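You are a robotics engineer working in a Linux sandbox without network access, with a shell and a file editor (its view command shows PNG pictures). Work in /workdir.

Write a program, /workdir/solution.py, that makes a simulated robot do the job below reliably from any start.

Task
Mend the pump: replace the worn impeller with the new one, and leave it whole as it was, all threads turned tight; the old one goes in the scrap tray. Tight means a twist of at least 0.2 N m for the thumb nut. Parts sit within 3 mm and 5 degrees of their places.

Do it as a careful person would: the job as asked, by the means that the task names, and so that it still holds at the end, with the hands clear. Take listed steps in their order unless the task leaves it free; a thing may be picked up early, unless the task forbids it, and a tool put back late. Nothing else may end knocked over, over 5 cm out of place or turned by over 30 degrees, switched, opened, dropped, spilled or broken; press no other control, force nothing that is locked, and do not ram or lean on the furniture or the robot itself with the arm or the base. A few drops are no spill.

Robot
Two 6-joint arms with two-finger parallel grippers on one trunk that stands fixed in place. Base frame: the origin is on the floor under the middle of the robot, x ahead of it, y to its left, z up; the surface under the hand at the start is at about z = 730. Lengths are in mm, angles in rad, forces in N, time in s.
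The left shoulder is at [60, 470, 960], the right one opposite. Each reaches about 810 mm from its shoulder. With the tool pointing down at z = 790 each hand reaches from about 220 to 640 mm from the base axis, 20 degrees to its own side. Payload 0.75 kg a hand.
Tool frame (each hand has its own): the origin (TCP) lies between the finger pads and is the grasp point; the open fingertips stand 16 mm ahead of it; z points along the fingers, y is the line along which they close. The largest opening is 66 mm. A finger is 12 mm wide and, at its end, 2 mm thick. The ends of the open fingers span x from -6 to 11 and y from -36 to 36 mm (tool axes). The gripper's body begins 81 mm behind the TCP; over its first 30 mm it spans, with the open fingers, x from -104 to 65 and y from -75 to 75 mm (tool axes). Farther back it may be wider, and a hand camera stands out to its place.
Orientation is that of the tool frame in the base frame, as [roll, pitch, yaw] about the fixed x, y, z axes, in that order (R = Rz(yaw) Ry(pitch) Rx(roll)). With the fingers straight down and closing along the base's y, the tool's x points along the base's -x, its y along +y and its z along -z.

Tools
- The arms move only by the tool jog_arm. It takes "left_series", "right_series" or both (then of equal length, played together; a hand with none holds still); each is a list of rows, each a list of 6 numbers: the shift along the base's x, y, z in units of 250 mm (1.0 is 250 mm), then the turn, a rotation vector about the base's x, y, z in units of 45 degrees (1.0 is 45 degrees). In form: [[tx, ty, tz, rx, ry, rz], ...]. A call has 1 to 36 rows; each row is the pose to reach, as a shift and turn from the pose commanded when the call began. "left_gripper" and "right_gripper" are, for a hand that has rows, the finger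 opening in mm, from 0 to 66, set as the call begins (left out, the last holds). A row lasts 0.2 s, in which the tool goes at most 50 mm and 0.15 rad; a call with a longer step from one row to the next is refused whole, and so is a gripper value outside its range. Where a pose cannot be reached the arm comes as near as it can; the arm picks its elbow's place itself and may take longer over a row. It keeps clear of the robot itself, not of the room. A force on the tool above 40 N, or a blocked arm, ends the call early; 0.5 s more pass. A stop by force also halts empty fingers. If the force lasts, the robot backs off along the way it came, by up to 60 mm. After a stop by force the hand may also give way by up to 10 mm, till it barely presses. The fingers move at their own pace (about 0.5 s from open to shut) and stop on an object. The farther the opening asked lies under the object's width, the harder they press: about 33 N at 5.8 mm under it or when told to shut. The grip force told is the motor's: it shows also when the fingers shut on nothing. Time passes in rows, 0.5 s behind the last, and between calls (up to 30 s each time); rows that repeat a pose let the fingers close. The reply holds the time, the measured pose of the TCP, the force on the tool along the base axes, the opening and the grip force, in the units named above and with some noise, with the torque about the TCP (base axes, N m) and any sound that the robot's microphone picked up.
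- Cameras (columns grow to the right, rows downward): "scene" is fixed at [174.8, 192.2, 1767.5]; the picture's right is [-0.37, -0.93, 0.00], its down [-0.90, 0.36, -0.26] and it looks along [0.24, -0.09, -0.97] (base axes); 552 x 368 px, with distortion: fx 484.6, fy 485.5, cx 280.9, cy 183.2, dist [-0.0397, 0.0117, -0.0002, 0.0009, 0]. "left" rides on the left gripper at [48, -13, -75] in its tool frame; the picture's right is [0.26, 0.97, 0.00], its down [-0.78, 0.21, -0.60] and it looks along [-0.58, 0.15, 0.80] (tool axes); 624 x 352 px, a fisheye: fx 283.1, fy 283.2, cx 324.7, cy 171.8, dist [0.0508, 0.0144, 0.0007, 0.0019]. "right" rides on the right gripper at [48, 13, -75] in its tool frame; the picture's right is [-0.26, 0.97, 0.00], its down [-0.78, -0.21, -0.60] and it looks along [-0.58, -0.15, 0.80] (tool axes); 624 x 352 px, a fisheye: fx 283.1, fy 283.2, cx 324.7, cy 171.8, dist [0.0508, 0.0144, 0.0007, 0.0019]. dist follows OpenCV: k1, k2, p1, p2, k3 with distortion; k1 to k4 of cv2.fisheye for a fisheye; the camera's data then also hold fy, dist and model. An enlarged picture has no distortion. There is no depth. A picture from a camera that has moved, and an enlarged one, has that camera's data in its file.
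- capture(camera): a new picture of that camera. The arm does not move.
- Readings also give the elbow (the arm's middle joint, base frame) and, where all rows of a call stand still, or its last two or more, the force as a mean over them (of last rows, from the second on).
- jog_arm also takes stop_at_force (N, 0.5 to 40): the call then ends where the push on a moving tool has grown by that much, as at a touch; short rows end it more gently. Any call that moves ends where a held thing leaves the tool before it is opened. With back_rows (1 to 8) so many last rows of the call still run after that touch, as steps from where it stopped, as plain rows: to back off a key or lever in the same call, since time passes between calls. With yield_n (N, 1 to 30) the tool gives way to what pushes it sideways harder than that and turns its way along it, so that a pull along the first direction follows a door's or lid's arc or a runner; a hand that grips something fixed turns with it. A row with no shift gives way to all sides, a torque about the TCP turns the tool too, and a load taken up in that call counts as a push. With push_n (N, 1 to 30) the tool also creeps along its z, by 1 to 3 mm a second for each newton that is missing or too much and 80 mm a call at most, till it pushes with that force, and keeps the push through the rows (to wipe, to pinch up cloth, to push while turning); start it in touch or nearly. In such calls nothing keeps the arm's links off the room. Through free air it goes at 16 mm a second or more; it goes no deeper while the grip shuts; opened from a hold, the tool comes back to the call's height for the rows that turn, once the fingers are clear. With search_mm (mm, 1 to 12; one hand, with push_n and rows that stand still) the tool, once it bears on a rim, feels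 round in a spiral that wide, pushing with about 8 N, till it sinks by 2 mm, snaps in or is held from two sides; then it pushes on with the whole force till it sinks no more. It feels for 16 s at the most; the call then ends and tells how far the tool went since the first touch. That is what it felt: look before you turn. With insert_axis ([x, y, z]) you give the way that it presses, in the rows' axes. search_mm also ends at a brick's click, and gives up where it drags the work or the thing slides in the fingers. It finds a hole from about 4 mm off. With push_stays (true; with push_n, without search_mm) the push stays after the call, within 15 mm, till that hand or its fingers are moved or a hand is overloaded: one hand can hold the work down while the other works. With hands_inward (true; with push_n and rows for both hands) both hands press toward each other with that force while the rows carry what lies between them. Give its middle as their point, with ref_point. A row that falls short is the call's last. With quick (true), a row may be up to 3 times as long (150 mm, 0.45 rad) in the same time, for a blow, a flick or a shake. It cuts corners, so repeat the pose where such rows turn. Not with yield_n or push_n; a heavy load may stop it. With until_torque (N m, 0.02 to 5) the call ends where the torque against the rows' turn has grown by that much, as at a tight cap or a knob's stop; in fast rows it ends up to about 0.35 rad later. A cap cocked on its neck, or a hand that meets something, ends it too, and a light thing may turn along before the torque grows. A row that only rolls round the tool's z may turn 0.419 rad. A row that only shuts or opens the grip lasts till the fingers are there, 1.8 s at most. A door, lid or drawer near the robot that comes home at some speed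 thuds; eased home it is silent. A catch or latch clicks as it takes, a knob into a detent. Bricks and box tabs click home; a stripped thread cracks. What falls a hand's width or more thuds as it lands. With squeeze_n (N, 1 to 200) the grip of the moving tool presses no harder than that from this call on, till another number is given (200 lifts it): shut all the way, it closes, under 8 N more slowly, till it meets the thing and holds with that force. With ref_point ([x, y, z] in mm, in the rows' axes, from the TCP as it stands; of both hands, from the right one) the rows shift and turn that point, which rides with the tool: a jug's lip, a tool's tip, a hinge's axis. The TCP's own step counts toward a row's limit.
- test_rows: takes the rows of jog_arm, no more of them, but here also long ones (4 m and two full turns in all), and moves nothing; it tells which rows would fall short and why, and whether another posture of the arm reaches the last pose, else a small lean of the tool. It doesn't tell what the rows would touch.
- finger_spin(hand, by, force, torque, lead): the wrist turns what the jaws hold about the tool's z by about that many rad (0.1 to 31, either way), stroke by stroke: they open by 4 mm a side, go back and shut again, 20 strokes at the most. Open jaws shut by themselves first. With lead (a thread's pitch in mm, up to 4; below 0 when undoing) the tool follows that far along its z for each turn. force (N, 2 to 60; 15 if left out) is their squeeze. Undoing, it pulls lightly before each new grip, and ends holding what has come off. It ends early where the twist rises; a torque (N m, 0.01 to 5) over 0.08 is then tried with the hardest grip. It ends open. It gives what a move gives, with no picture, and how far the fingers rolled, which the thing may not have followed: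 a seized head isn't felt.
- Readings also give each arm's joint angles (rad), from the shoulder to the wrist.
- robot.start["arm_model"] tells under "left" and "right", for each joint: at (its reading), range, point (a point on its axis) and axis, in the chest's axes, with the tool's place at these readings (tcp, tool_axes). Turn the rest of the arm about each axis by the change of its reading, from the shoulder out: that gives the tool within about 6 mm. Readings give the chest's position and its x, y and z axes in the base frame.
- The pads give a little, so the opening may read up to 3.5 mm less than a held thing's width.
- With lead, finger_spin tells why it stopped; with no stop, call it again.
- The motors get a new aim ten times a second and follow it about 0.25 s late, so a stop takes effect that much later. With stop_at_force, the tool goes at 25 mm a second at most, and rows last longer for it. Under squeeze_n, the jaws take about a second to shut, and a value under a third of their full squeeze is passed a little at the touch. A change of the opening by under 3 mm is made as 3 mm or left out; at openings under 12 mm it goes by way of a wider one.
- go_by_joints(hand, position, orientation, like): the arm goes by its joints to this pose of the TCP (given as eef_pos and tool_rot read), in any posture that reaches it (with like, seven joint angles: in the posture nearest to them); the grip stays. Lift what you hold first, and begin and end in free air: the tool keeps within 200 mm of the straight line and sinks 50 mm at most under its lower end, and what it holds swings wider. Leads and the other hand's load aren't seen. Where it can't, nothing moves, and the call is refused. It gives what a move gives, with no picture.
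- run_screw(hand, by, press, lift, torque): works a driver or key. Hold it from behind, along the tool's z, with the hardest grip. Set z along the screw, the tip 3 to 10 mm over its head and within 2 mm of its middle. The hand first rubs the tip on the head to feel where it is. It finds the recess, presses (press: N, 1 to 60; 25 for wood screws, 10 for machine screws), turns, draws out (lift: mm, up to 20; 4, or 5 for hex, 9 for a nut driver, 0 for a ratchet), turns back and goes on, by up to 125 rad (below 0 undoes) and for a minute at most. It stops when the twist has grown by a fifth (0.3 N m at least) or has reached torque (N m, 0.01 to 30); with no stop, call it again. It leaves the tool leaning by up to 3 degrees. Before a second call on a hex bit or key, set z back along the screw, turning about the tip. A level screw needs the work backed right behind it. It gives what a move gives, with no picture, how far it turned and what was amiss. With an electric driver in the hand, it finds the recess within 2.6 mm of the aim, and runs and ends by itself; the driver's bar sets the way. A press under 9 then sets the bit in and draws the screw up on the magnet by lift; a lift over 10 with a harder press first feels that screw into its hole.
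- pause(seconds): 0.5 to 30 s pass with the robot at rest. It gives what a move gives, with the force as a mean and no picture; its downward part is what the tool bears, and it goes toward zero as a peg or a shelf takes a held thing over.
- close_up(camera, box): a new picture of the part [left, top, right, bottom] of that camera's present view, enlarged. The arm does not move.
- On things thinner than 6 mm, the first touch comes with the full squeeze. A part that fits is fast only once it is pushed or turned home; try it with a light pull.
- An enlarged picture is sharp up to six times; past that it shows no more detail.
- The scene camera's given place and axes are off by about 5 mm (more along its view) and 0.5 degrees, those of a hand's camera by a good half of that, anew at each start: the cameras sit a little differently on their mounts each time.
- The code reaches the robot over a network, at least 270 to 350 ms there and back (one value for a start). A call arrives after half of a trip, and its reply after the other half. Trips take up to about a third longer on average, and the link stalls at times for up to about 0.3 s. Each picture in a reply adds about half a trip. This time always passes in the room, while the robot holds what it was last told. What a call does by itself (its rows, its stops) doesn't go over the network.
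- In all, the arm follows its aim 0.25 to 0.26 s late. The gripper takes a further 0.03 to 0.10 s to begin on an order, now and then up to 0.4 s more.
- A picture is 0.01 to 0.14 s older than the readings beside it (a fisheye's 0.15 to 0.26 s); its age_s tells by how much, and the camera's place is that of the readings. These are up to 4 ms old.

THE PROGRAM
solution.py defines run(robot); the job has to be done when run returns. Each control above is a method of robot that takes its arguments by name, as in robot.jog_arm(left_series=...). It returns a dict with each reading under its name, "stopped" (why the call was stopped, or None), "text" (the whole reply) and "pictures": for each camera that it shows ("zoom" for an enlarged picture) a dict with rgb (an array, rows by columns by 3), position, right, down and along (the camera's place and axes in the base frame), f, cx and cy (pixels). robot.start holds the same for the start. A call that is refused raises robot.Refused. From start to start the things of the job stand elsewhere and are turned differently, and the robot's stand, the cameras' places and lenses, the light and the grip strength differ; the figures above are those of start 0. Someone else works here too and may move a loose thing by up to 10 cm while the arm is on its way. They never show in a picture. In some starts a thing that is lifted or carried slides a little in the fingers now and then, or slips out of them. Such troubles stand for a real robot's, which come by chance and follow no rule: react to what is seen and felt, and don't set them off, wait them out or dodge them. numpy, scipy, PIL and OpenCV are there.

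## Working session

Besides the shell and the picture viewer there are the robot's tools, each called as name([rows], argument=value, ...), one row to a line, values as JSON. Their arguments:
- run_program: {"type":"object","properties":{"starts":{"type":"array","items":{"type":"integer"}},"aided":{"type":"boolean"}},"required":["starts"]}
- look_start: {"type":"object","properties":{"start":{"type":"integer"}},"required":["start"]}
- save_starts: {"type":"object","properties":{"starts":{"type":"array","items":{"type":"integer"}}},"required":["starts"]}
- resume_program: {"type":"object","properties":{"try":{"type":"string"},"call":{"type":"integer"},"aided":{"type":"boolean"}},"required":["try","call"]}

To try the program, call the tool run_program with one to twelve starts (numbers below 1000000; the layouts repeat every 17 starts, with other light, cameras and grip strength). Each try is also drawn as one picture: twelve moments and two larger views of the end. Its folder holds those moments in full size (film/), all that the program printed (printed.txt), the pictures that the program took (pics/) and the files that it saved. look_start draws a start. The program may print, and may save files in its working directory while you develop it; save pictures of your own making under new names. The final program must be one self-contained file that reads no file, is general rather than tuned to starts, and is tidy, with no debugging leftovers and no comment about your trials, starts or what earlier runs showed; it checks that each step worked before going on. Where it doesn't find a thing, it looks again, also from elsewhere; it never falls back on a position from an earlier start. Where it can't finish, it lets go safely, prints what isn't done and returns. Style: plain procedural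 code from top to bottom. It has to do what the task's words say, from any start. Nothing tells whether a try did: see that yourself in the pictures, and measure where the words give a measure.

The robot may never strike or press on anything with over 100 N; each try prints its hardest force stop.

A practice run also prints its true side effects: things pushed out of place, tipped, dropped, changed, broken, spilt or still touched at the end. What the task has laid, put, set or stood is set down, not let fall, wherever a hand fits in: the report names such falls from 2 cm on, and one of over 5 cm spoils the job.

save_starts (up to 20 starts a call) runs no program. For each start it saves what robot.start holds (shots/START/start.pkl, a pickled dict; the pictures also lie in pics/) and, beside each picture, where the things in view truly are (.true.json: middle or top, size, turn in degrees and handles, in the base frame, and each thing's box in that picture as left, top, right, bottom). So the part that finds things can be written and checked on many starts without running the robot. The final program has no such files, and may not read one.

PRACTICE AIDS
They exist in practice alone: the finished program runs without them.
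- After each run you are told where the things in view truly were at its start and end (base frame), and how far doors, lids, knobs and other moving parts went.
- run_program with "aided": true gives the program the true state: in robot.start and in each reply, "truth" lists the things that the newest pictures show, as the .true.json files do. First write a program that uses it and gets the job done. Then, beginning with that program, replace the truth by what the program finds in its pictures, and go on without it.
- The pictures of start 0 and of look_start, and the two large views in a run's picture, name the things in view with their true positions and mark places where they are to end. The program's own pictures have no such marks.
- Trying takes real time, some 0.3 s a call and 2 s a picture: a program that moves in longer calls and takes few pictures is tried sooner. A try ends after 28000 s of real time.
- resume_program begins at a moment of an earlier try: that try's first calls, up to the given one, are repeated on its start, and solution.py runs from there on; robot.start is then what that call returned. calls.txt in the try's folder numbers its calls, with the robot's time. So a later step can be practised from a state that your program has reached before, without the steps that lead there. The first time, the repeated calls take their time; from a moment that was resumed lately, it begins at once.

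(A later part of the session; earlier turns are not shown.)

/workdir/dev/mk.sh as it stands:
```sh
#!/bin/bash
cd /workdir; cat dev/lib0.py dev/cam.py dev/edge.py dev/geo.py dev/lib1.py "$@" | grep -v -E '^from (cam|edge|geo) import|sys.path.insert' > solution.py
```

```bash
cd /workdir && cat src/p5*.py src/p6*.py
```

```text
# ---------------------------------------------------------------- arms

JOINTS = [0, 1, 3, 4, 5, 6]
ROLL_LIMIT = 2.85
WRIST_TO_TCP = 200.0
EASY_REACH, EASY_LADEN_REACH = 590.0, 566.0
FULL_REACH, FULL_LADEN_REACH = 598.0, 580.0


def read_pose(reply, side):
    roll, pitch, yaw = reply[side + "_tool_rot"]
    return make_pose(reply[side + "_eef_pos"], rotation([0, 0, yaw]) @ rotation([0, pitch, 0]) @ rotation([roll, 0, 0]))


def make_arm(robot, side):
    """An arm's model and state. offsets, shift and mount are what calibration finds."""
    model, sign = robot.start["arm_model"][side], 1 if side == "left" else -1
    chest = np.array(robot.start["chest position"])
    left, _, right = np.linalg.svd(np.array(model["tool_axes"]).T)
    tool, camera = read_pose(robot.start, side), given_pose(robot.start["pictures"][side])
    mount = make_pose([48.2, -12.7 * sign, -74.6], tool[:3, :3].T @ camera[:3, :3])
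    arm = Record(robot=robot, side=side, sign=sign, zero=np.array(model["at"])[JOINTS],
                 points=np.array(model["point"])[JOINTS] + chest, axes=unit(np.array(model["axis"])[JOINTS]),
                 home=make_pose(model["tcp"] + chest, left @ right), given_mount=mount, mount=mount,
                 camera_shift=camera[:3, 3] - (tool @ mount)[:3, 3], offsets=np.zeros(6), shift=np.zeros(3),
                 trim=np.zeros(6), lens=robot.start["pictures"][side], calibrated=False, held=None, grasp=None,
                 heard="")
    take_readings(arm, robot.start)
    arm.aim = arm.joints
    return arm


def forward(arm, joints):
    """The tool's pose at these joint angles, and its change with each of them."""
    pose, axes, points = np.eye(4), [], []
    for axis, point, angle in zip(arm.axes, arm.points, joints - arm.zero):
        axes.append(pose[:3, :3] @ axis)
        points.append(carried(pose, point))
        turn = rotation(axis * angle)
        pose = pose @ make_pose(point - turn @ point, turn)
    pose = pose @ arm.home
    return pose, np.c_[np.cross(axes, pose[:3, 3] - points), axes].T


def backward(arm, pose, joints):
    """The joint angles near the given ones that bring the tool nearest to the pose."""
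    weights = np.array([1, 1, 1, 200, 200, 200])
    for _ in range(40):
        reached, slopes = forward(arm, joints)
        slopes = slopes * weights[:, None]
        step = np.linalg.solve(slopes.T @ slopes + np.eye(6), slopes.T @ (difference(pose, reached) * weights))
        joints = joints + step * min(1.0, 0.3 / (np.abs(step).max() + 1e-12))
        if np.abs(step).max() < 1e-5:
            break
    return joints


def tool_pose(arm, joints=None):
    """Where the tool truly is at these joint readings, or at the present ones."""
    return make_pose(arm.shift) @ forward(arm, (arm.joints if joints is None else joints) + arm.offsets)[0]


def bearing(arm, position):
    away = position - arm.points[1] - arm.shift
    return np.arctan2(away[1], away[0])


def joints_for(arm, pose, near=None):
    """The joint readings at which the tool truly has the pose."""
    if near is None:
        outward = bearing(arm, pose[:3, 3])
        roll = wrapped(np.arctan2(-pose[1, 0], -pose[0, 0]) - outward)
        near = np.array([-arm.sign * outward, 0.4, 1.2, 0, 1.5, arm.sign * roll])
    return backward(arm, make_pose(-arm.shift) @ pose, near + arm.offsets) - arm.offsets


def hand_pose(position, heading, lean=0.0):
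    """The tool pointing down, with the camera looking along heading and the fingers leant that way."""
    return make_pose(position, rotation(heading * UP) @ rotation([0, -lean, 0]) @ np.diag([-1.0, 1, -1]))


def needed_lean(arm, pose, reach):
    """How far the tool has to lean outward about its TCP for the wrist to be within reach."""
    for lean in np.arange(0, 0.7, 0.005):
        if length(carried(leant(arm, pose, lean), -WRIST_TO_TCP * UP) - arm.shift - arm.points[1]) <= reach:
            break
    return lean


def leant(arm, pose, lean):
    outward = bearing(arm, pose[:3, 3])
    return nudged(pose, lean * np.array([0, 0, 0, np.sin(outward), -np.cos(outward), 0]))


def take_readings(arm, reply):
    side = arm.side
    arm.joints = backward(arm, read_pose(reply, side), np.array(reply[side + "_joint angles"])[JOINTS])
    arm.force, arm.torque = np.array(reply[side + "_ft_force"]), np.array(reply[side + "_torque"])
    arm.width, arm.squeeze = reply[side + "_grip_width"], reply[side + "_grip_force"]
    arm.heard += reply.get("heard") or ""
    if arm.held:
        arm.held.pose = tool_pose(arm) @ arm.grasp


def holds(arm, part):
    return abs(arm.width + 1.0 - part.width) < 3 and arm.squeeze > 10


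def is_laden(arm):
    return arm.held is not None and arm.held.heavy


def lead(arm, joints, way=0.0):
    """How far the aim has to lie from the joints to bear their sag and to move them the given way."""
    reach = length((forward(arm, joints)[0][:3, 3] - arm.points[1])[:2])
    sag = np.array([0, -0.051 * reach, -6.5, 0, 0, 0]) + is_laden(arm) * np.array([0, -0.009 * reach, -2, 0, 0, 0])
    friction = np.array([2.3, 8 + 0.027 * reach, 5.5, 2.3, 4.5, 2.5])
    return arm.trim + (sag + way * friction) / 1000


def anchor(arm):
    """Sets the robot's aim to a known pose, at which the arm stays where it is."""
    arm.aim = arm.joints + lead(arm, arm.joints)
    pose = forward(arm, arm.aim)[0]
    angles = [np.arctan2(pose[2, 1], pose[2, 2]), -np.arcsin(pose[2, 0]), np.arctan2(pose[1, 0], pose[0, 0])]
    try:
        take_readings(arm, arm.robot.go_by_joints(hand=arm.side, position=pose[:3, 3].tolist(),
                                                  orientation=[float(angle) for angle in angles]))
    except arm.robot.Refused:
        arm.aim = arm.joints


def send(arm, changes, aim, opening=None, **options):
    """One call whose rows are these changes of pose, and which ends at the aim. Tells if a torque stopped it."""
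    options[arm.side + "_series"] = (np.array(changes) / ([250] * 3 + [np.pi / 4] * 3)).tolist()
    if opening is not None:
        options[arm.side + "_gripper"] = float(np.clip(opening, 0, 66))
    reply = arm.robot.jog_arm(**options)
    take_readings(arm, reply)
    arm.aim = aim
    stop = reply["stopped"] or ("out of reach" if "out of reach" in reply["text"] else "")
    if stop:
        anchor(arm)
    if arm.held and not holds(arm, arm.held):
        raise RuntimeError("the %s slipped out of the fingers" % arm.held.name)
    if stop and "torque grew" not in stop:
        raise RuntimeError("the %s arm fell short: %s" % (arm.side, stop))
    return bool(stop)


def play(arm, aims, opening=None):
    start, changes, turn = forward(arm, arm.aim)[0], [], np.zeros(3)
    for aim in aims:
        change = difference(forward(arm, aim)[0], start)
        turn = min((change[3:], change[3:] - 2 * np.pi * unit(change[3:])), key=lambda way: length(way - turn))
        changes.append(np.r_[change[:3], turn])
    send(arm, changes, aims[-1], opening)


def follow(arm, path, opening=None):
    """Moves through joint readings, leading each joint by its sag and friction. Tells which way each last went.

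    The shoulder of an outstretched arm has little strength to spare, so it is raised only slowly.
    """
    aims, passed, way = [], arm.joints, np.zeros(6)
    for joints in path:
        moving = np.abs(joints - passed) > 0.0004
        way, passed = np.where(moving, np.sign(joints - passed), way), np.where(moving, joints, passed)
        aims.append(joints + lead(arm, joints, way))
    aims += [aims[-1], passed + lead(arm, passed)]
    rows = [arm.aim]
    for aim in aims:
        step = difference(forward(arm, aim)[0], forward(arm, rows[-1])[0])
        strain = (rows[-1][1] - aim[1]) / 0.02 if aim[2] < 1.0 else 0
        count = int(max(length(step[:3]) / 48, length(step[3:]) / 0.145, strain))
        rows += list(np.linspace(rows[-1], aim, count + 2)[1:])
    for first in range(1, len(rows), 30):
        play(arm, rows[first:first + 30], opening)
    return way


def straight_path(arm, goal, step):
    """Joint readings that take the tool along a straight line to the goal, easing off at the end."""
    start, end = tool_pose(arm)[:3, 3], joints_for(arm, goal)
    turned = np.abs(end - arm.joints)
    rows = max(length(goal[:3, 3] - start) / step, (turned[0] + turned[3] + turned[5]) / 0.13, turned.max() / 0.1)
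    rows = int(np.ceil(rows + 1e-6))
    shares = np.arange(1, rows + 1) / rows
    if rows > 1 and step > 10:
        shares = np.r_[0.4 / rows, shares[:-1], 1 - 0.3 / rows, 1]
    path = []
    for share in shares:
        joints = arm.joints + share * (end - arm.joints)
        pose = make_pose(start + share * (goal[:3, 3] - start), tool_pose(arm, joints)[:3, :3])
        path.append(joints_for(arm, pose, joints))
    return path


def move(arm, goal, step=35.0, opening=None, free=True):
    """Moves the tool straight to the goal by step mm a row. In free air what it misses by trims the aim."""
    lean = needed_lean(arm, goal, FULL_LADEN_REACH if is_laden(arm) else FULL_REACH)
    path = straight_path(arm, leant(arm, goal, lean), step)
    way = follow(arm, path, opening)
    if free:
        arm.trim += 0.2 * np.abs(way) * np.clip(path[-1] - arm.joints, -0.01, 0.01)


def settle(arm, goal, tolerance=0.6):
    """Brings the tool exactly to a goal close by, sparing the shoulder, whose friction is the largest."""
    weights, costs = np.array([1, 1, 0.6, 60, 60, 60]), np.diag([5.0, 200, 20, 5, 5, 5])
    for _ in range(4):
        miss = difference(goal, tool_pose(arm))
        if length(miss[:2]) < tolerance and abs(miss[2]) < 2 * tolerance and length(miss[3:]) < 0.012:
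            return
        slopes = forward(arm, arm.joints + arm.offsets)[1] * weights[:, None]
        step = np.linalg.solve(slopes.T @ slopes + costs ** 2, slopes.T @ (miss * weights))
        if abs(step[1]) < 0.0015:
            slopes[:, 1] = 0
            step = np.linalg.solve(slopes.T @ slopes + costs ** 2, slopes.T @ (miss * weights))
        target = arm.joints + step
        way = follow(arm, [target])
        arm.trim += 0.2 * np.abs(way) * np.clip(target - arm.joints, -0.004, 0.004)


def set_fingers(arm, opening, rows=3):
    send(arm, np.zeros((rows, 6)), arm.aim, opening)


def roll(arm, end, opening=None, step=0.41, **options):
    """Sets the fingers, waits for them, and turns the last joint alone to the angle end, by step a row."""
    angle = end - arm.aim[5]
    axis = forward(arm, arm.aim)[1][3:, 5]
    shares = np.r_[np.zeros(0 if opening is None else 3), np.linspace(0, 1, int(abs(angle) / step) + 2)[1:]]
    return send(arm, np.outer(shares, np.r_[0, 0, 0, angle * axis]), np.r_[arm.aim[:5], end], opening, **options)


# ---------------------------------------------------------------- looking and calibrating

FREE = (40, 40, 40, 0.2, 0.2, 0.2)
STANDING = (20, 20, 0.7, 0.002, 0.002, 0.1)
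HALF_HIDDEN = (2, 2, 0.7, 0.002, 0.002, 0.02)
FROM_AFAR = (20, 20, 5, 0.005, 0.005, 0.2)
TIPPED = (20, 20, 8, 0.3, 0.3, 0.2)
IN_HAND = (1.5, 1.5, 1.5, 0.01, 0.01, 0.03)
SLID = (5, 5, 5, 0.12, 0.12, 0.1)
TRAVEL_HEIGHT = BOARD_TOP + 182


def hand_view(arm, picture):
    """The view of a picture of the arm's camera; its given place also tells the joints' newest readings."""
    tool = make_pose(-arm.camera_shift) @ given_pose(picture) @ inverse(arm.given_mount)
    arm.joints = backward(arm, tool, arm.joints)
    fingers = make_fingers(arm.width)
    fingers.pose = tool_pose(arm)
    if arm.held:
        arm.held.pose = fingers.pose @ arm.grasp
    return make_view(picture, fingers.pose @ arm.mount, [fingers])


def look(arm):
    return hand_view(arm, arm.robot.capture(camera=arm.side)["pictures"][arm.side])


def enlarge(robot, camera, view, thing):
    """An enlarged picture of the thing and of what is round it."""
    middle = carried(thing.pose, thing.face * UP)
    limits = np.array(view.image.shape[1::-1])
    half = view.focal[0] * (1.3 * thing.radius + 28) / length(middle - view.pose[:3, 3])
    size = int(np.clip(2 * half, 70, limits.min()))
    corner = np.clip(project(view, middle) - size / 2, 0, limits - size).astype(int).tolist()
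    return robot.close_up(camera=camera, box=corner + [edge + size for edge in corner])["pictures"]["zoom"]


def look_closely(arm, thing):
    if thing.radius > 30:
        return look(arm)
    lens = make_view(arm.lens, tool_pose(arm) @ arm.mount)
    return hand_view(arm, enlarge(arm.robot, arm.side, lens, thing))


def scene_view(picture):
    return make_view(picture, given_pose(picture))


def best_fit(view, bench, thing, poses, spread, enough=0.7):
    """The best of the fits that begin at these poses."""
    best = Record(pose=thing.pose, share=0.0, count=0, expected=0)
    for pose in poses:
        result = fit(view, altered(thing, pose=pose), [bench.ground, *others(bench, thing)], spread)
        if result.share > best.share:
            best = result
        if best.share > enough:
            break
    return best


def is_found(thing, result):
    enough = 0.75 if thing.shiny else 0.4 if thing.name == "pump" else 0.5
    return result.share > enough and result.count > 25


def identify(view, bench, thing, spread):
    """Fits a thing that stands about at its pose or, if it is a part, one that lies tipped there."""
    turns = (0, 0.13, -0.13, np.pi / 2) if thing.headings > 1 and spread is FROM_AFAR else (0,)
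    poses = [thing.pose @ upright([0, 0, 0], turn) for turn in turns]
    result = best_fit(view, bench, thing, poses, TIPPED if tilt_of(thing.pose) > 0.01 else spread)
    if thing.seat is not None and result.share < (0.85 if thing.shiny else 0.62):
        poses = [nudged(thing.pose, [0, 0, 0, *tilt, 0]) for tilt in [(0, 0), *circle(0.25, 4)]]
        tipped = best_fit(view, bench, thing, poses, TIPPED)
        if tipped.share > result.share + 0.12:
            return tipped
    return result


def note_pose(bench, thing, pose):
    """Notes where the thing is. If it is nearly upright it stands, at the nearer of its two like headings."""
    if tilt_of(pose) < 0.06:
        last = 0.0 if thing.pose is None else heading_of(thing.pose)
        pose = upright(pose[:3, 3], last + wrapped(2 * (heading_of(pose) - last)) / 2)
    if thing.name == "pump":
        put_pump(bench, pose)
    else:
        thing.pose = pose


def sight(arm, bench, thing):
    """Fits the thing, or the pump if it sits on that, where it is thought to be. Tells whether it is there."""
    thing = assembly(bench) if thing.seated or thing is bench.pump else thing
    result = identify(look_closely(arm, thing), bench, thing, HALF_HIDDEN if arm.held else STANDING)
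    if arm.held and result.count < 70:
        return result.expected < 40 or result.share > 0.3
    if is_found(thing, result):
        note_pose(bench, thing, result.pose)
    return is_found(thing, result)


def spot(bench, thing, view, closer_view, centre, radius):
    """Looks in the view for the thing's like within radius of centre, and makes sure in a closer view."""
    on_ground = centre[2] == BOARD_TOP
    known = [other for other in others(bench, thing) if on_ground and other is not bench.tray]
    headings = np.arange(thing.headings) * np.pi / thing.headings
    trial = altered(thing, pose=upright(centre))
    for pose in look_alikes(altered(view, hiding=view.hiding + known), trial, bench.ground, radius, headings)[:3]:
        level = ground_level(bench, thing, pose[:3, 3]) if on_ground else centre[2]
        ray = pose[:3, 3] - view.pose[:3, 3]
        trial.pose = nudged(pose, [*ray * (level - centre[2]) / ray[2], 0, 0, 0])
        result = identify(closer_view(trial), bench, trial, FROM_AFAR)
        if is_found(thing, result):
            note_pose(bench, thing, raised(result.pose, on_ground * (level - result.pose[2, 3])))
            return True
    return False


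def spot_from_afar(bench, thing):
    view = scene_view(bench.robot.capture(camera="scene")["pictures"]["scene"])
    return spot(bench, thing, view, lambda trial: scene_view(enlarge(bench.robot, "scene", view, trial)),
                np.array([430, 50, BOARD_TOP]), 420)


def spot_from_hand(arm, bench, thing, place, turn):
    """Looks for the thing round the place, from above and from the side given by turn."""
    heading = bearing(arm, np.r_[place, 0]) + turn
    lift(arm)
    move(arm, hand_pose([*(place - circle(60, 1, heading)[0]), TRAVEL_HEIGHT + 40], heading),
         opening=None if arm.held else 66)
    levels = [BOARD_TOP]
    if thing.seat is not None and bench.pump.pose is not None and length(place - bench.pump.pose[:2, 3]) < 200:
        levels += [BOARD_TOP + thing.seat[2, 3], BOARD_TOP + thing.entry]
    view = look(arm)
    return any(spot(bench, thing, view, lambda trial: look_closely(arm, trial), np.r_[place, level], 150)
               for level in levels)


def search(bench, thing):
    """Looks for a thing round its last place, then with the scene camera, then with each hand all over the table."""
    thing = assembly(bench) if thing.seated or thing is bench.pump else thing
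    if thing.pose is not None:
        if any(spot_from_hand(bench.arm, bench, thing, thing.pose[:2, 3], turn) for turn in (0, 1.0, -1.0)):
            return
    rest(bench.arm)
    if spot_from_afar(bench, thing):
        return
    swing_arms(bench, 1.0)
    found = spot_from_afar(bench, thing)
    swing_arms(bench, -1.0)
    if found:
        return
    for arm in (bench.left, bench.right):
        found = any(spot_from_hand(arm, bench, thing, np.array([x, arm.sign * y]), 0)
                    for x, y in [(380, 470), (520, 420), (520, 230), (360, 230), (380, 60)])
        rest(arm)
        if found:
            return
    raise RuntimeError("the %s is not to be found" % thing.name)


def lift(arm):
    """Takes the hand straight up to where it clears everything."""
    here = tool_pose(arm)
    if here[2, 3] < TRAVEL_HEIGHT - 8:
        move(arm, raised(here, TRAVEL_HEIGHT - here[2, 3]), 25)


def rest(arm):
    """Takes the hand up and aside, out of the way of the other arm and of the scene camera."""
    pose = hand_pose(arm.points[1] + [270, arm.sign * 130, 50], arm.sign * 0.45)
    if length(difference(pose, tool_pose(arm))) > 30:
        lift(arm)
        move(arm, pose, 45)


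def swing_arms(bench, angle):
    """Turns both resting arms outward about their first joints."""
    for arm in (bench.left, bench.right):
        follow(arm, np.linspace(arm.joints, arm.joints - [angle, 0, 0, 0, 0, 0], 12)[1:])


def solve_calibration(arm, bench, sightings, mount, mount_spread):
    """Finds the joints' offsets, the arm's shift and the camera's mount that explain the sightings of the pump."""
    spread = np.r_[np.full(6, 0.05), np.full(3, 15.0), mount_spread]

    def misses(guess):
        arm.offsets, arm.shift, arm.mount = guess[:6], guess[6:9], nudged(mount, guess[9:])
        rows = [guess / spread]
        for joints, seen, covariance in sightings:
            noise = np.linalg.cholesky(covariance + np.diag([0.2] * 3 + [0.0015] * 3) ** 2)
            miss = difference(tool_pose(arm, joints) @ arm.mount @ seen, bench.pump.pose)
            rows.append(np.linalg.solve(noise, miss))
        return np.concatenate(rows)

    misses(least_squares(misses, np.zeros(15), x_scale=spread, loss="soft_l1", f_scale=2.0).x)


def sight_pump(view, bench):
    """Fits the pump to a view whose direction may still be off by several degrees."""
    whole, eye = assembly(bench), view.pose[:3, 3]
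    result = best_fit(view, bench, whole, [whole.pose], FREE)
    if result.share > 0.7:
        return result
    poses = [whole.pose]
    for pose in look_alikes(view, whole, bench.ground, 60, heading_of(whole.pose) + np.array([0, 0.08, -0.08]))[:4]:
        expected, seen = (unit(place[:3, 3] + whole.face * UP - eye) for place in (whole.pose, pose))
        swing = make_pose(eye, rotation(np.cross(expected, seen))) @ make_pose(-eye)
        poses += [swing @ make_pose(whole.pose[:3, 3], pose[:3, :3]), pose]
    return best_fit(view, bench, whole, poses, FREE)


def stations(arm, bench):
    """Hand poses from which the camera sees the pump in several different ways."""
    centre = bench.pump.pose[:3, 3]
    outward = bearing(arm, centre)
    beyond = length((centre - arm.points[1])[:2]) - 600
    poses = []
    for back, height, turn, lean in [(90, 250, 0, 0.1), (40, 200, 1.3, 0), (40, 200, -1.3, 0), (140, 190, 0, 0.4),
                                     (50, 190, 0.5, 0), (60, 220, -0.5, 0), (100, 230, 0.8, 0.2)]:
        if beyond > 0:
            back, turn, lean = back + beyond, 0.4 * turn, lean + 0.1 + beyond / 500
        pose = hand_pose(centre + [*circle(-back, 1, outward)[0], height], outward + turn)
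        poses.append(leant(arm, pose, lean))
    return poses


def calibrate(arm, bench):
    """Looks at the pump from several poses, and at the fingers, to learn where the hand truly is."""
    sightings, brightest = [], 0
    for pose in stations(arm, bench):
        move(arm, pose, opening=66)
        view = look(arm)
        brightest = np.maximum(brightest, view.image)
        result = sight_pump(view, bench)
        if result.share > 0.55 and result.count > 100:
            sightings.append((arm.joints, inverse(view.pose) @ result.pose, result.covariance))
            solve_calibration(arm, bench, sightings, arm.given_mount, [2.5] * 3 + [0.005] * 3)
        if len(sightings) == 4:
            break
    view.image, view.pose = brightest, arm.given_mount
    fingers = max((fit(view, Record(pose=make_pose(depth * UP)), [], [4] * 3 + [0.005] * 3, 20, finger_edges)
                   for depth in (0, -3, 3, -6, 6)), key=lambda result: result.share)
    if len(sightings) < 2 or fingers.share < 0.75:
        bench.missing = bench.pump
        raise RuntimeError("the %s hand's camera could not be calibrated" % arm.side)
    solve_calibration(arm, bench, sightings, inverse(fingers.pose) @ arm.given_mount, [0.25] * 3 + [0.003] * 3)
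    arm.calibrated = True


def take_over(bench, arm):
    """Gets the other arm out of the way, and this one ready."""
    rest(bench.right if arm is bench.left else bench.left)
    bench.arm = arm
    if not arm.calibrated:
        calibrate(arm, bench)
```

```bash
cd /workdir && cat src/p7*.py src/p8*.py
```

```text
# ---------------------------------------------------------------- taking and putting

PINCH_AHEAD = 11.0
HOVER = 42.0
HAND_BODY = [box((-104, 65), (-75, 75), (-300, -81)), box((25, 78), (-38, 38), (-300, -62))]
HANDOVER = (-130, -100)


def pinch_pose(point, heading, lean):
    """The tool's pose at which the ends of the fingers are on either side of the point."""
    return hand_pose(point, heading, lean) @ make_pose(-PINCH_AHEAD * UP)


def lean_for(arm, pose, heavy=False):
    """The lean with which the hand works easily on a part at the pose."""
    hand = hand_pose(pose[:3, 3] + 38 * UP, 0)
    return max(needed_lean(arm, hand, EASY_REACH), heavy * min(needed_lean(arm, hand, EASY_LADEN_REACH), 0.45))


def better_arm(bench, thing):
    return min((bench.left, bench.right), key=lambda arm: lean_for(arm, thing.pose))


def clearance(pose, opening, obstacles):
    """How far the hand at this pose stays from the obstacles' points."""
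    local = carried(inverse(pose), obstacles)
    return min((local @ solid.planes[:, :3].T + solid.planes[:, 3]).max(1).min()
               for solid in HAND_BODY + make_fingers(opening).solids)


def grip_pose(arm, bench, part, pose, lean):
    """How to hold the part when it has this pose: square to it, within reach and with room for the hand."""
    point = carried(pose, (part.pinch + 6 * abs(lean)) * UP)
    outward = bearing(arm, point)
    if part.seated:
        return pinch_pose(point, outward, lean)
    obstacles = np.vstack([top_points(other) for other in others(bench, part)])
    reach, wish = EASY_LADEN_REACH if part.heavy else EASY_REACH, 0.0
    if part.headings > 1:
        wish = bearing(arm, bench.pump.pose[:3, 3]) + heading_of(pose) - heading_of(bench.pump.pose) - outward
        wish = wrapped(2 * wish) / 2

    def merit(turn):
        grip = pinch_pose(point, outward + turn, lean)
        return (min(clearance(grip, part.width + 14, obstacles), 15) - 3 * abs(turn - wish)
                - 200 * needed_lean(arm, grip, reach + 3) - 100 * abs(grip[:3, 1] @ pose[:3, 2]))

    return pinch_pose(point, outward + max([wish, *np.arange(-2.2, 2.21, 0.2)], key=merit), lean)


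def travel(arm, bench, goal, opening=None):
    """Moves up, over and down to the goal, high enough to clear the pump where the way leads near it."""
    here = tool_pose(arm)
    line = np.linspace(here[:2, 3], goal[:2, 3], 20)
    if length(line[-1] - line[0]) > 12:
        height = max(here[2, 3], goal[2, 3], BOARD_TOP + 72)
        if length(line - bench.pump.pose[:2, 3]).min() < 215:
            height = max(height, TRAVEL_HEIGHT)
        if height > here[2, 3] + 8:
            move(arm, raised(here, height - here[2, 3]), 25)
        if height > goal[2, 3] + 8:
            move(arm, raised(goal, height - goal[2, 3]), opening=opening)
    move(arm, goal, opening=opening)


def confirm(arm, bench, thing):
    if not sight(arm, bench, thing):
        bench.missing = thing
        raise RuntimeError("the %s is not where it was" % thing.name)


def approach(arm, bench, thing, goal_of, height):
    """Brings the hand to height over a goal that goes with the thing, and gives that goal as seen from there."""
    for _ in range(4):
        goal = goal_of()
        travel(arm, bench, raised(goal, height), None if arm.held else 66)
        confirm(arm, bench, thing)
        goal, before = goal_of(), goal
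        if length((goal - before)[:3, 3]) < 8:
            return goal
    raise RuntimeError("the %s could not be approached" % thing.name)


def check_grasp(arm, bench):
    """Measures how the held part lies between the fingers, where it may have slid."""
    part = arm.held
    view = look_closely(arm, part)
    result = best_fit(view, bench, part, [part.pose], IN_HAND)
    slid = best_fit(view, bench, part, [part.pose, raised(part.pose, -4), raised(part.pose, -8)], SLID, result.share - 0.03)
    turned = tilt_of(inverse(result.pose) @ slid.pose) > 0.04
    if slid.share > result.share + (-0.03 if turned else 0.1):
        result = slid
    if is_found(part, result):
        arm.grasp, part.pose = inverse(tool_pose(arm)) @ result.pose, result.pose


def release(arm, opening):
    """Opens the fingers and draws them up clear of the part."""
    arm.held = None
    set_fingers(arm, opening)
    here = tool_pose(arm)
    move(arm, raised(here, 12), 6, free=False)
    move(arm, raised(here, HOVER), 20, 66)


def pick(arm, bench, part, destination):
    """Grips the part in a way that suits its destination too, and lifts it clear of what it is on."""
    def grip():
        lean = max(lean_for(arm, pose, part.heavy) for pose in (part.pose, destination))
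        return grip_pose(arm, bench, part, part.pose, lean)

    goal = approach(arm, bench, part, grip, HOVER)
    opening = min(part.width + 13, 66)
    move(arm, raised(goal, 16), 20, opening)
    move(arm, goal, 6)
    settle(arm, goal)
    set_fingers(arm, 0)
    if not holds(arm, part):
        release(arm, opening)
        raise RuntimeError("the fingers missed the %s" % part.name)
    here, was_seated, on_pump = tool_pose(arm), part.seated, part.pose[2, 3] > BOARD_TOP + 50
    rise = 15 + on_pump * max(BOARD_TOP + part.entry - part.pose[2, 3], 0)
    arm.held, arm.grasp, part.seated = part, inverse(here) @ part.pose, False
    arm.grasp[1, 3] = 0
    move(arm, raised(here, rise), 5, free=False)
    if on_pump and tool_pose(arm)[2, 3] < here[2, 3] + 4:
        move(arm, here, 5, free=False)
        part.seated = was_seated
        release(arm, opening)
        raise RuntimeError("the %s did not come off" % part.name)


def set_down(arm, bench, position):
    """Lowers the held part till it rests at the position, lets it go and sees that it is there."""
    part = arm.held
    check_grasp(arm, bench)
    goal = putting_pose(arm, bench, position)
    move(arm, raised(goal, 27), 20)
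    for height in (18, 9):
        move(arm, raised(goal, height), 4, free=False)
        if tool_pose(arm)[2, 3] > goal[2, 3] + height + 4.5:
            raise RuntimeError("something is in the way of the %s" % part.name)
    for depth in (2, 4, 6, 9, 12):
        move(arm, raised(goal, -depth), 4, free=False)
        if tool_pose(arm)[2, 3] > goal[2, 3] - depth + 1.5:
            break
    part.pose = upright([*part.pose[:2, 3], position[2]], heading_of(part.pose))
    release(arm, min(part.width + 13, 66))
    confirm(arm, bench, part)


def putting_pose(arm, bench, position):
    """The tool's pose at which the held part stands at the position."""
    part = arm.held
    if part.headings > 1:
        return squared_pose(arm, upright(position, heading_of(bench.pump.pose)))
    hand = grip_pose(arm, bench, part, upright(position), np.arcsin(-arm.grasp[0, 2]))
    return upright(position, heading_of(hand @ arm.grasp)) @ inverse(arm.grasp)


def squared_pose(arm, pose):
    """The tool's pose at which the held part has this pose or its like, half a turn round, if that suits the wrist."""
    outward = circle(1, 1, bearing(arm, pose[:3, 3]))[0]
    return min((pose @ upright([0, 0, 0], turn) @ inverse(arm.grasp) for turn in (0, np.pi)),
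               key=lambda tool: tool[:2, 0] @ outward)


def free_spot(bench, part, wish, arms):
    """A place on the board, near the wished one in the pump's frame, that is clear and in reach of the arms."""
    grid = np.stack(np.meshgrid(np.arange(-175 + part.radius, 136 - part.radius, 5.0), np.arange(-310, 311, 5.0), [0]), -1)
    spots = carried(bench.pump.pose, grid.reshape(-1, 3))
    spots[:, 2] = BOARD_TOP
    foot = top_points(altered(part, pose=upright([0, 0, 0], heading_of(bench.pump.pose))))
    obstacles = cKDTree(np.vstack([top_points(other) for other in others(bench, part)])[:, :2])
    room = obstacles.query(spots[:, None, :2] + foot[ConvexHull(foot[:, :2]).vertices, :2])[0].min(1)
    cost = (length(spots - carried(bench.pump.pose, [*wish, 0])) + 20 * np.clip(30 - room, 0, None)
            + 20 * np.clip(145 - length(spots - bench.pump.pose[:3, 3]), 0, None))
    for other in others(bench, part):
        cost += 1000 * (length(spots - other.pose[:3, 3]) < other.radius)
    for arm in arms:
        cost += 10 * np.clip(length((spots - arm.points[1] - arm.shift)[:, :2]) - EASY_REACH + 15, 0, None)
    return spots[cost.argmin()]


def park(arm, bench, part, wish, arms):
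    """Takes the part and stands it on a free place of the board that these arms reach."""
    take_over(bench, arm)
    position = free_spot(bench, part, wish, arms)
    if not arm.held:
        pick(arm, bench, part, upright(position))
    travel(arm, bench, raised(putting_pose(arm, bench, position), 30))
    set_down(arm, bench, position)


def make_handy(arm, bench, part):
    """Sees that the part stands upright where this arm, with an empty hand, takes it easily."""
    holder = bench.arm if bench.arm.held else None
    if holder or lean_for(arm, part.pose) > 0.05 or tilt_of(part.pose) > 0.06:
        helper = holder or (bench.left if part.seated else better_arm(bench, part))
        wish = HANDOVER if helper is not arm else carried(inverse(bench.pump.pose), part.pose[:3, 3])[:2]
        park(helper, bench, part, wish, [helper, arm])
    take_over(bench, arm)


# ---------------------------------------------------------------- fitting parts

def seating_pose(arm, bench):
    """The tool's pose at which the held part is on its seat."""
    part = arm.held
    seat = bench.pump.pose @ part.seat
    if part.headings > 1:
        return squared_pose(arm, seat)
    hand = hand_pose(seat[:3, 3], bearing(arm, seat[:3, 3]), np.arcsin(-arm.grasp[0, 2]))
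    return upright(seat[:3, 3], heading_of(hand @ arm.grasp)) @ inverse(arm.grasp)


def feel_for_hole(arm, goal, radius, twist):
    """Slides the part, which bears on a rim, once round the goal and back to it, twisting it to and fro."""
    changes = [[*point, 0, 0, 0, twist * np.sin(1.1 * index)] for index, point in enumerate(circle(radius, 12, 4 * radius))]
    follow(arm, [joints_for(arm, nudged(goal, change), arm.joints) for change in [*changes, changes[0], np.zeros(6)]])


def insert(arm, bench):
    """Lowers the held part over its shaft or studs down to its seat."""
    part = arm.held
    depth = part.entry - part.seat[2, 3]
    approach(arm, bench, bench.pump, lambda: seating_pose(arm, bench), depth + 14)
    check_grasp(arm, bench)
    goal = seating_pose(arm, bench)
    move(arm, raised(goal, depth + 3), 3)
    settle(arm, raised(goal, depth + 3), 0.35)
    move(arm, raised(goal, depth - 5), 1.5, free=False)
    for radius in (1.0, 1.5, 2.0, 2.5, 3.0, 3.5, 4.0, None):
        if tool_pose(arm)[2, 3] < goal[2, 3] + depth - 2.5:
            break
        if radius is None:
            raise RuntimeError("the %s did not go on" % part.name)
        feel_for_hole(arm, raised(goal, depth - 5), radius, radius * 0.005 * (part.headings > 1))
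    goal = nudged(goal, difference(tool_pose(arm), goal) * [1, 1, 0, 0, 0, 1])
    for height in (*np.arange(depth - 14, 2, -10), -2.5):
        move(arm, raised(goal, height), 2.5, free=False)
        if tool_pose(arm)[2, 3] > goal[2, 3] + max(height + 2, 0) + 3:
            raise RuntimeError("the %s stuck on its way down" % part.name)
    return goal


def press_home(arm, goal):
    """Pushes the held part harder and harder till it is heard to snap in."""
    for depth in range(4, 19, 2):
        if "snap" not in arm.heard:
            move(arm, raised(goal, -depth), 2, free=False)
    move(arm, goal, 3, free=False)
    if "snap" not in arm.heard:
        raise RuntimeError("the %s did not snap in" % arm.held.name)


def is_on_seat(arm, bench, part):
    """Looks whether the part is where it belongs on the pump."""
    confirm(arm, bench, part)
    result = best_fit(look_closely(arm, part), bench, part, [part.pose], (0.7, 0.7, 4, 0.02, 0.02, 0.02))
    return is_found(part, result) and length((result.pose - part.pose)[:3, 3]) < 2.5


# ---------------------------------------------------------------- thumb nuts

NUT_OPEN, NUT_LIGHT = 32, 22
SNUG_TWIST, TIGHT_TWIST = 0.08, 0.33


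def reach_nut(arm, bench, nut):
    """Puts the open fingers round the nut, so that they cover its rim from its seat to the top of its thread."""
    def grip():
        point = carried(bench.pump.pose, [*nut.seat[:2, 3], NUT_TIGHT + 10.5])
        return pinch_pose(point, bearing(arm, point), lean_for(arm, make_pose(point - 16 * UP)))

    goal = approach(arm, bench, nut, grip, HOVER)
    move(arm, raised(goal, 22), 20, NUT_OPEN)
    move(arm, goal, 6)
    settle(arm, goal)
    return goal


def leave_nut(arm, bench, nut, goal, height):
    """Takes the fingers off the nut, whose foot is now at this height."""
    nut.seat[2, 3] = height
    put_pump(bench, bench.pump.pose)
    roll(arm, joints_for(arm, goal)[5], NUT_OPEN)
    move(arm, raised(goal, 22), 8, free=False)
    move(arm, raised(goal, HOVER), 20, 66)


def undo(arm, bench, nut):
    """Turns the nut back, stroke by stroke, for more turns than its thread has."""
    goal = reach_nut(arm, bench, nut)
    for stroke in range(8):
        roll(arm, -ROLL_LIMIT, NUT_OPEN)
        roll(arm, ROLL_LIMIT, NUT_LIGHT if stroke else 0)
    leave_nut(arm, bench, nut, goal, NUT_FREE)


def pull_tight(arm):
    """Turns the snug nut on in small steps with the hardest grip. Tells whether the twist was reached."""
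    roll(arm, 0.5, NUT_OPEN)
    set_fingers(arm, 0)
    twists = [0.0]
    for _ in range(16):
        roll(arm, arm.aim[5] - (0.06 if twists[-1] < TIGHT_TWIST else 0.01))
        twists.append(-arm.torque @ tool_pose(arm)[:3, 2])
        if min(twists[-2:]) > TIGHT_TWIST:
            return True
    return False


def tighten(arm, bench, nut):
    """Runs the nut down its thread, stroke by stroke, and pulls it tight."""
    goal = reach_nut(arm, bench, nut)
    for _ in range(11):
        roll(arm, ROLL_LIMIT, NUT_OPEN)
        set_fingers(arm, NUT_LIGHT)
        if roll(arm, -ROLL_LIMIT, step=0.18, until_torque=SNUG_TWIST) and pull_tight(arm):
            leave_nut(arm, bench, nut, goal, NUT_TIGHT)
            return
    leave_nut(arm, bench, nut, goal, NUT_FREE)
    nut.seated = False
    raise RuntimeError("the %s did not take its thread" % nut.name)


# ---------------------------------------------------------------- the steps of the job

def survey(bench):
    """Finds the things of the job and calibrates the left arm, which does the fine work."""
    for arm in (bench.right, bench.left):
        anchor(arm)
        rest(arm)
    for thing in (bench.pump, bench.tray, bench.new):
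        if thing.pose is None:
            search(bench, thing)
    take_over(bench, bench.left)


def take_off(bench, part, wish):
    """Takes a part off the pump and stands it on the board."""
    if bench.left.held or part.pose[2, 3] > BOARD_TOP + 20:
        park(bench.left, bench, part, wish, [bench.left])


def take_off_nut(bench, nut, wish):
    if not bench.left.held and length((nut.pose - bench.pump.pose @ nut.seat)[:3, 3]) < 8:
        nut.seated = True
        undo(bench.left, bench, nut)
    take_off(bench, nut, wish)


def scrap(bench):
    """Lays the worn impeller in the middle of the tray."""
    tray, worn = bench.tray, bench.worn
    arm = better_arm(bench, tray)

    def over_tray():
        return hand_pose(tray.pose[:3, 3], bearing(arm, tray.pose[:3, 3]))

    def in_tray(back=0.0):
        pose = putting_pose(arm, bench, carried(tray.pose, 4 * UP))
        return nudged(pose, [*back * pose[:2, 0], 0, 0, 0, 0])

    make_handy(arm, bench, worn)
    approach(arm, bench, tray, over_tray, 150)
    pick(arm, bench, worn, tray.pose)
    approach(arm, bench, tray, lambda: in_tray(20), 65)
    move(arm, raised(in_tray(), 50))
    set_down(arm, bench, carried(tray.pose, 4 * UP))
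    approach(arm, bench, tray, over_tray, 130)
    place = carried(inverse(tray.pose), worn.pose[:3, 3])
    if length(place[:2]) > 25 or place[2] > 9 or tilt_of(worn.pose) > 0.06:
        raise RuntimeError("the worn impeller is not well in the tray")


def install(bench, part):
    """Takes a part from the board and puts it on its seat."""
    arm = bench.left

    def over_seat():
        seat = bench.pump.pose @ part.seat
        return pinch_pose(carried(seat, part.pinch * UP), bearing(arm, seat[:3, 3]), lean_for(arm, seat, part.heavy))

    if not part.seated:
        make_handy(arm, bench, part)
        if part.radius > 30:
            approach(arm, bench, bench.pump, over_seat, 65)
        pick(arm, bench, part, bench.pump.pose @ part.seat)
        arm.heard = ""
        goal = insert(arm, bench)
        if part is bench.cap:
            press_home(arm, goal)
        part.seated = True
        release(arm, min(part.width + 9, 66))
        put_pump(bench, bench.pump.pose)
    else:
        travel(arm, bench, raised(over_seat(), HOVER), 66)
    if not is_on_seat(arm, bench, part):
        part.seated = False
        raise RuntimeError("the %s is not on its seat" % part.name)


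def fasten(bench, nut):
    """Puts a thumb nut on its stud and turns it tight."""
    if not nut.seated:
        install(bench, nut)
    tighten(bench.left, bench, nut)
    if not is_on_seat(bench.left, bench, nut):
        raise RuntimeError("the %s is tight but not down" % nut.name)


def recover(bench):
    """Frees the hand after a mishap, and looks for what has fallen or was moved."""
    arm = bench.arm
    if arm.held and not holds(arm, arm.held):
        bench.missing, arm.held = arm.held, None
        bench.missing.pose = upright([*bench.missing.pose[:2, 3], BOARD_TOP], heading_of(bench.missing.pose))
    if not arm.held:
        set_fingers(arm, np.clip(arm.width + 8, NUT_OPEN, 66))
    if tool_pose(arm)[2, 3] < TRAVEL_HEIGHT - 20:
        move(arm, raised(tool_pose(arm), 20), 5, free=False)
    lift(arm)
    missing, bench.missing = bench.missing, None
    if missing:
        search(bench, missing)


def attempt(bench, step, *arguments):
    """Does a step, and after a mishap does it again. Tells whether it got done."""
    for mishaps in range(8):
        try:
            if mishaps:
                recover(bench)
            step(bench, *arguments)
            return True
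        except (RuntimeError, bench.robot.Refused) as trouble:
            print("Trouble: %s." % trouble)
    return False


def withdraw(bench):
    """Puts down what is still held and takes both hands away."""
    arm = bench.arm
    if arm.held:
        park(arm, bench, arm.held, HANDOVER, [arm])
    rest(arm)


def run(robot):
    bench = make_bench(robot)
    right_nut, left_nut = bench.nuts
    steps = [("find the pump, the tray and the new impeller", survey),
             ("take off the right thumb nut", take_off_nut, right_nut, (-70, 180)),
             ("take off the left thumb nut", take_off_nut, left_nut, (0, 180)),
             ("take off the strainer", take_off, bench.strainer, (-80, 305)),
             ("take off the cover", take_off, bench.cover, (50, 305)),
             ("pull off the hub cap", take_off, bench.cap, (70, 180)),
             ("lay the worn impeller in the scrap tray", scrap),
             ("fit the new impeller", install, bench.new),
             ("press on the hub cap", install, bench.cap),
             ("fit the cover", install, bench.cover),
             ("fit the strainer", install, bench.strainer),
             ("tighten the right thumb nut", fasten, right_nut),
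             ("tighten the left thumb nut", fasten, left_nut)]
    while steps and attempt(bench, *steps[0][1:]):
        steps.pop(0)
    bench.missing = None
    if not attempt(bench, withdraw):
        print("The hands could not be taken clear.")
    print("Not done: %s." % "; ".join(step[0] for step in steps) if steps else "The pump is mended.")
```

```bash
cd /workdir && cat dev2/full.py dev2/mk.sh dev2/sub.py; ls dev2; ls runs/033_start109; cat runs/033_start109/printed.txt | head -50
```

```text
run = dev_main(run)
#!/bin/bash
cd /workdir; cat src/p*.py dev2/wrap.py "$@" > solution.py; python3 -c "import ast;ast.parse(open('/workdir/solution.py').read())"
def sub(f,a,b,n=1):
    f='/workdir/src/'+[x for x in __import__('os').listdir('/workdir/src') if x.startswith(f)][0]
    s=open(f).read(); assert s.count(a)>=1,(f,a)
    if n==1: assert s.count(a)==1,(f,a,s.count(a))
    open(f,'w').write(s.replace(a,b))
aims.py
full.py
h1.py
ins.py
lags.npy
lags.py
lg.sh
marg.py
mk.sh
mont.py
off.py
ov.py
pic.py
studs.py
sub.py
sum.py
t1.py
t10.py
t11.py
t12.py
t13.py
t14.py
t15.py
t2.py
t3.py
t4.py
t5.py
t6.py
t7.py
t8.py
t9.py
tune.py
wrap.py
x1.py
x10.py
x11.py
x12.py
x2.py
x3.py
x4.py
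x5.py
x6.py
x7.py
x8.py
x9.py
calls.txt
dev.txt
film
film.png
fits.pkl
log.pkl
pics
printed.txt
solution.py
state_00.pkl
state_01.pkl
state_02.pkl
state_03.pkl
state_04.pkl
state_05.pkl
state_06.pkl
state_07.pkl
state_08.pkl
state_09.pkl
state_10.pkl
state_11.pkl
state_12.pkl
state_13.pkl
Trouble: the new impeller slipped out of the fingers.
Trouble: the right thumb nut did not take its thread.
Trouble: the right thumb nut is not where it was.
Trouble: the right thumb nut stuck on its way down.
The pump is mended.
```

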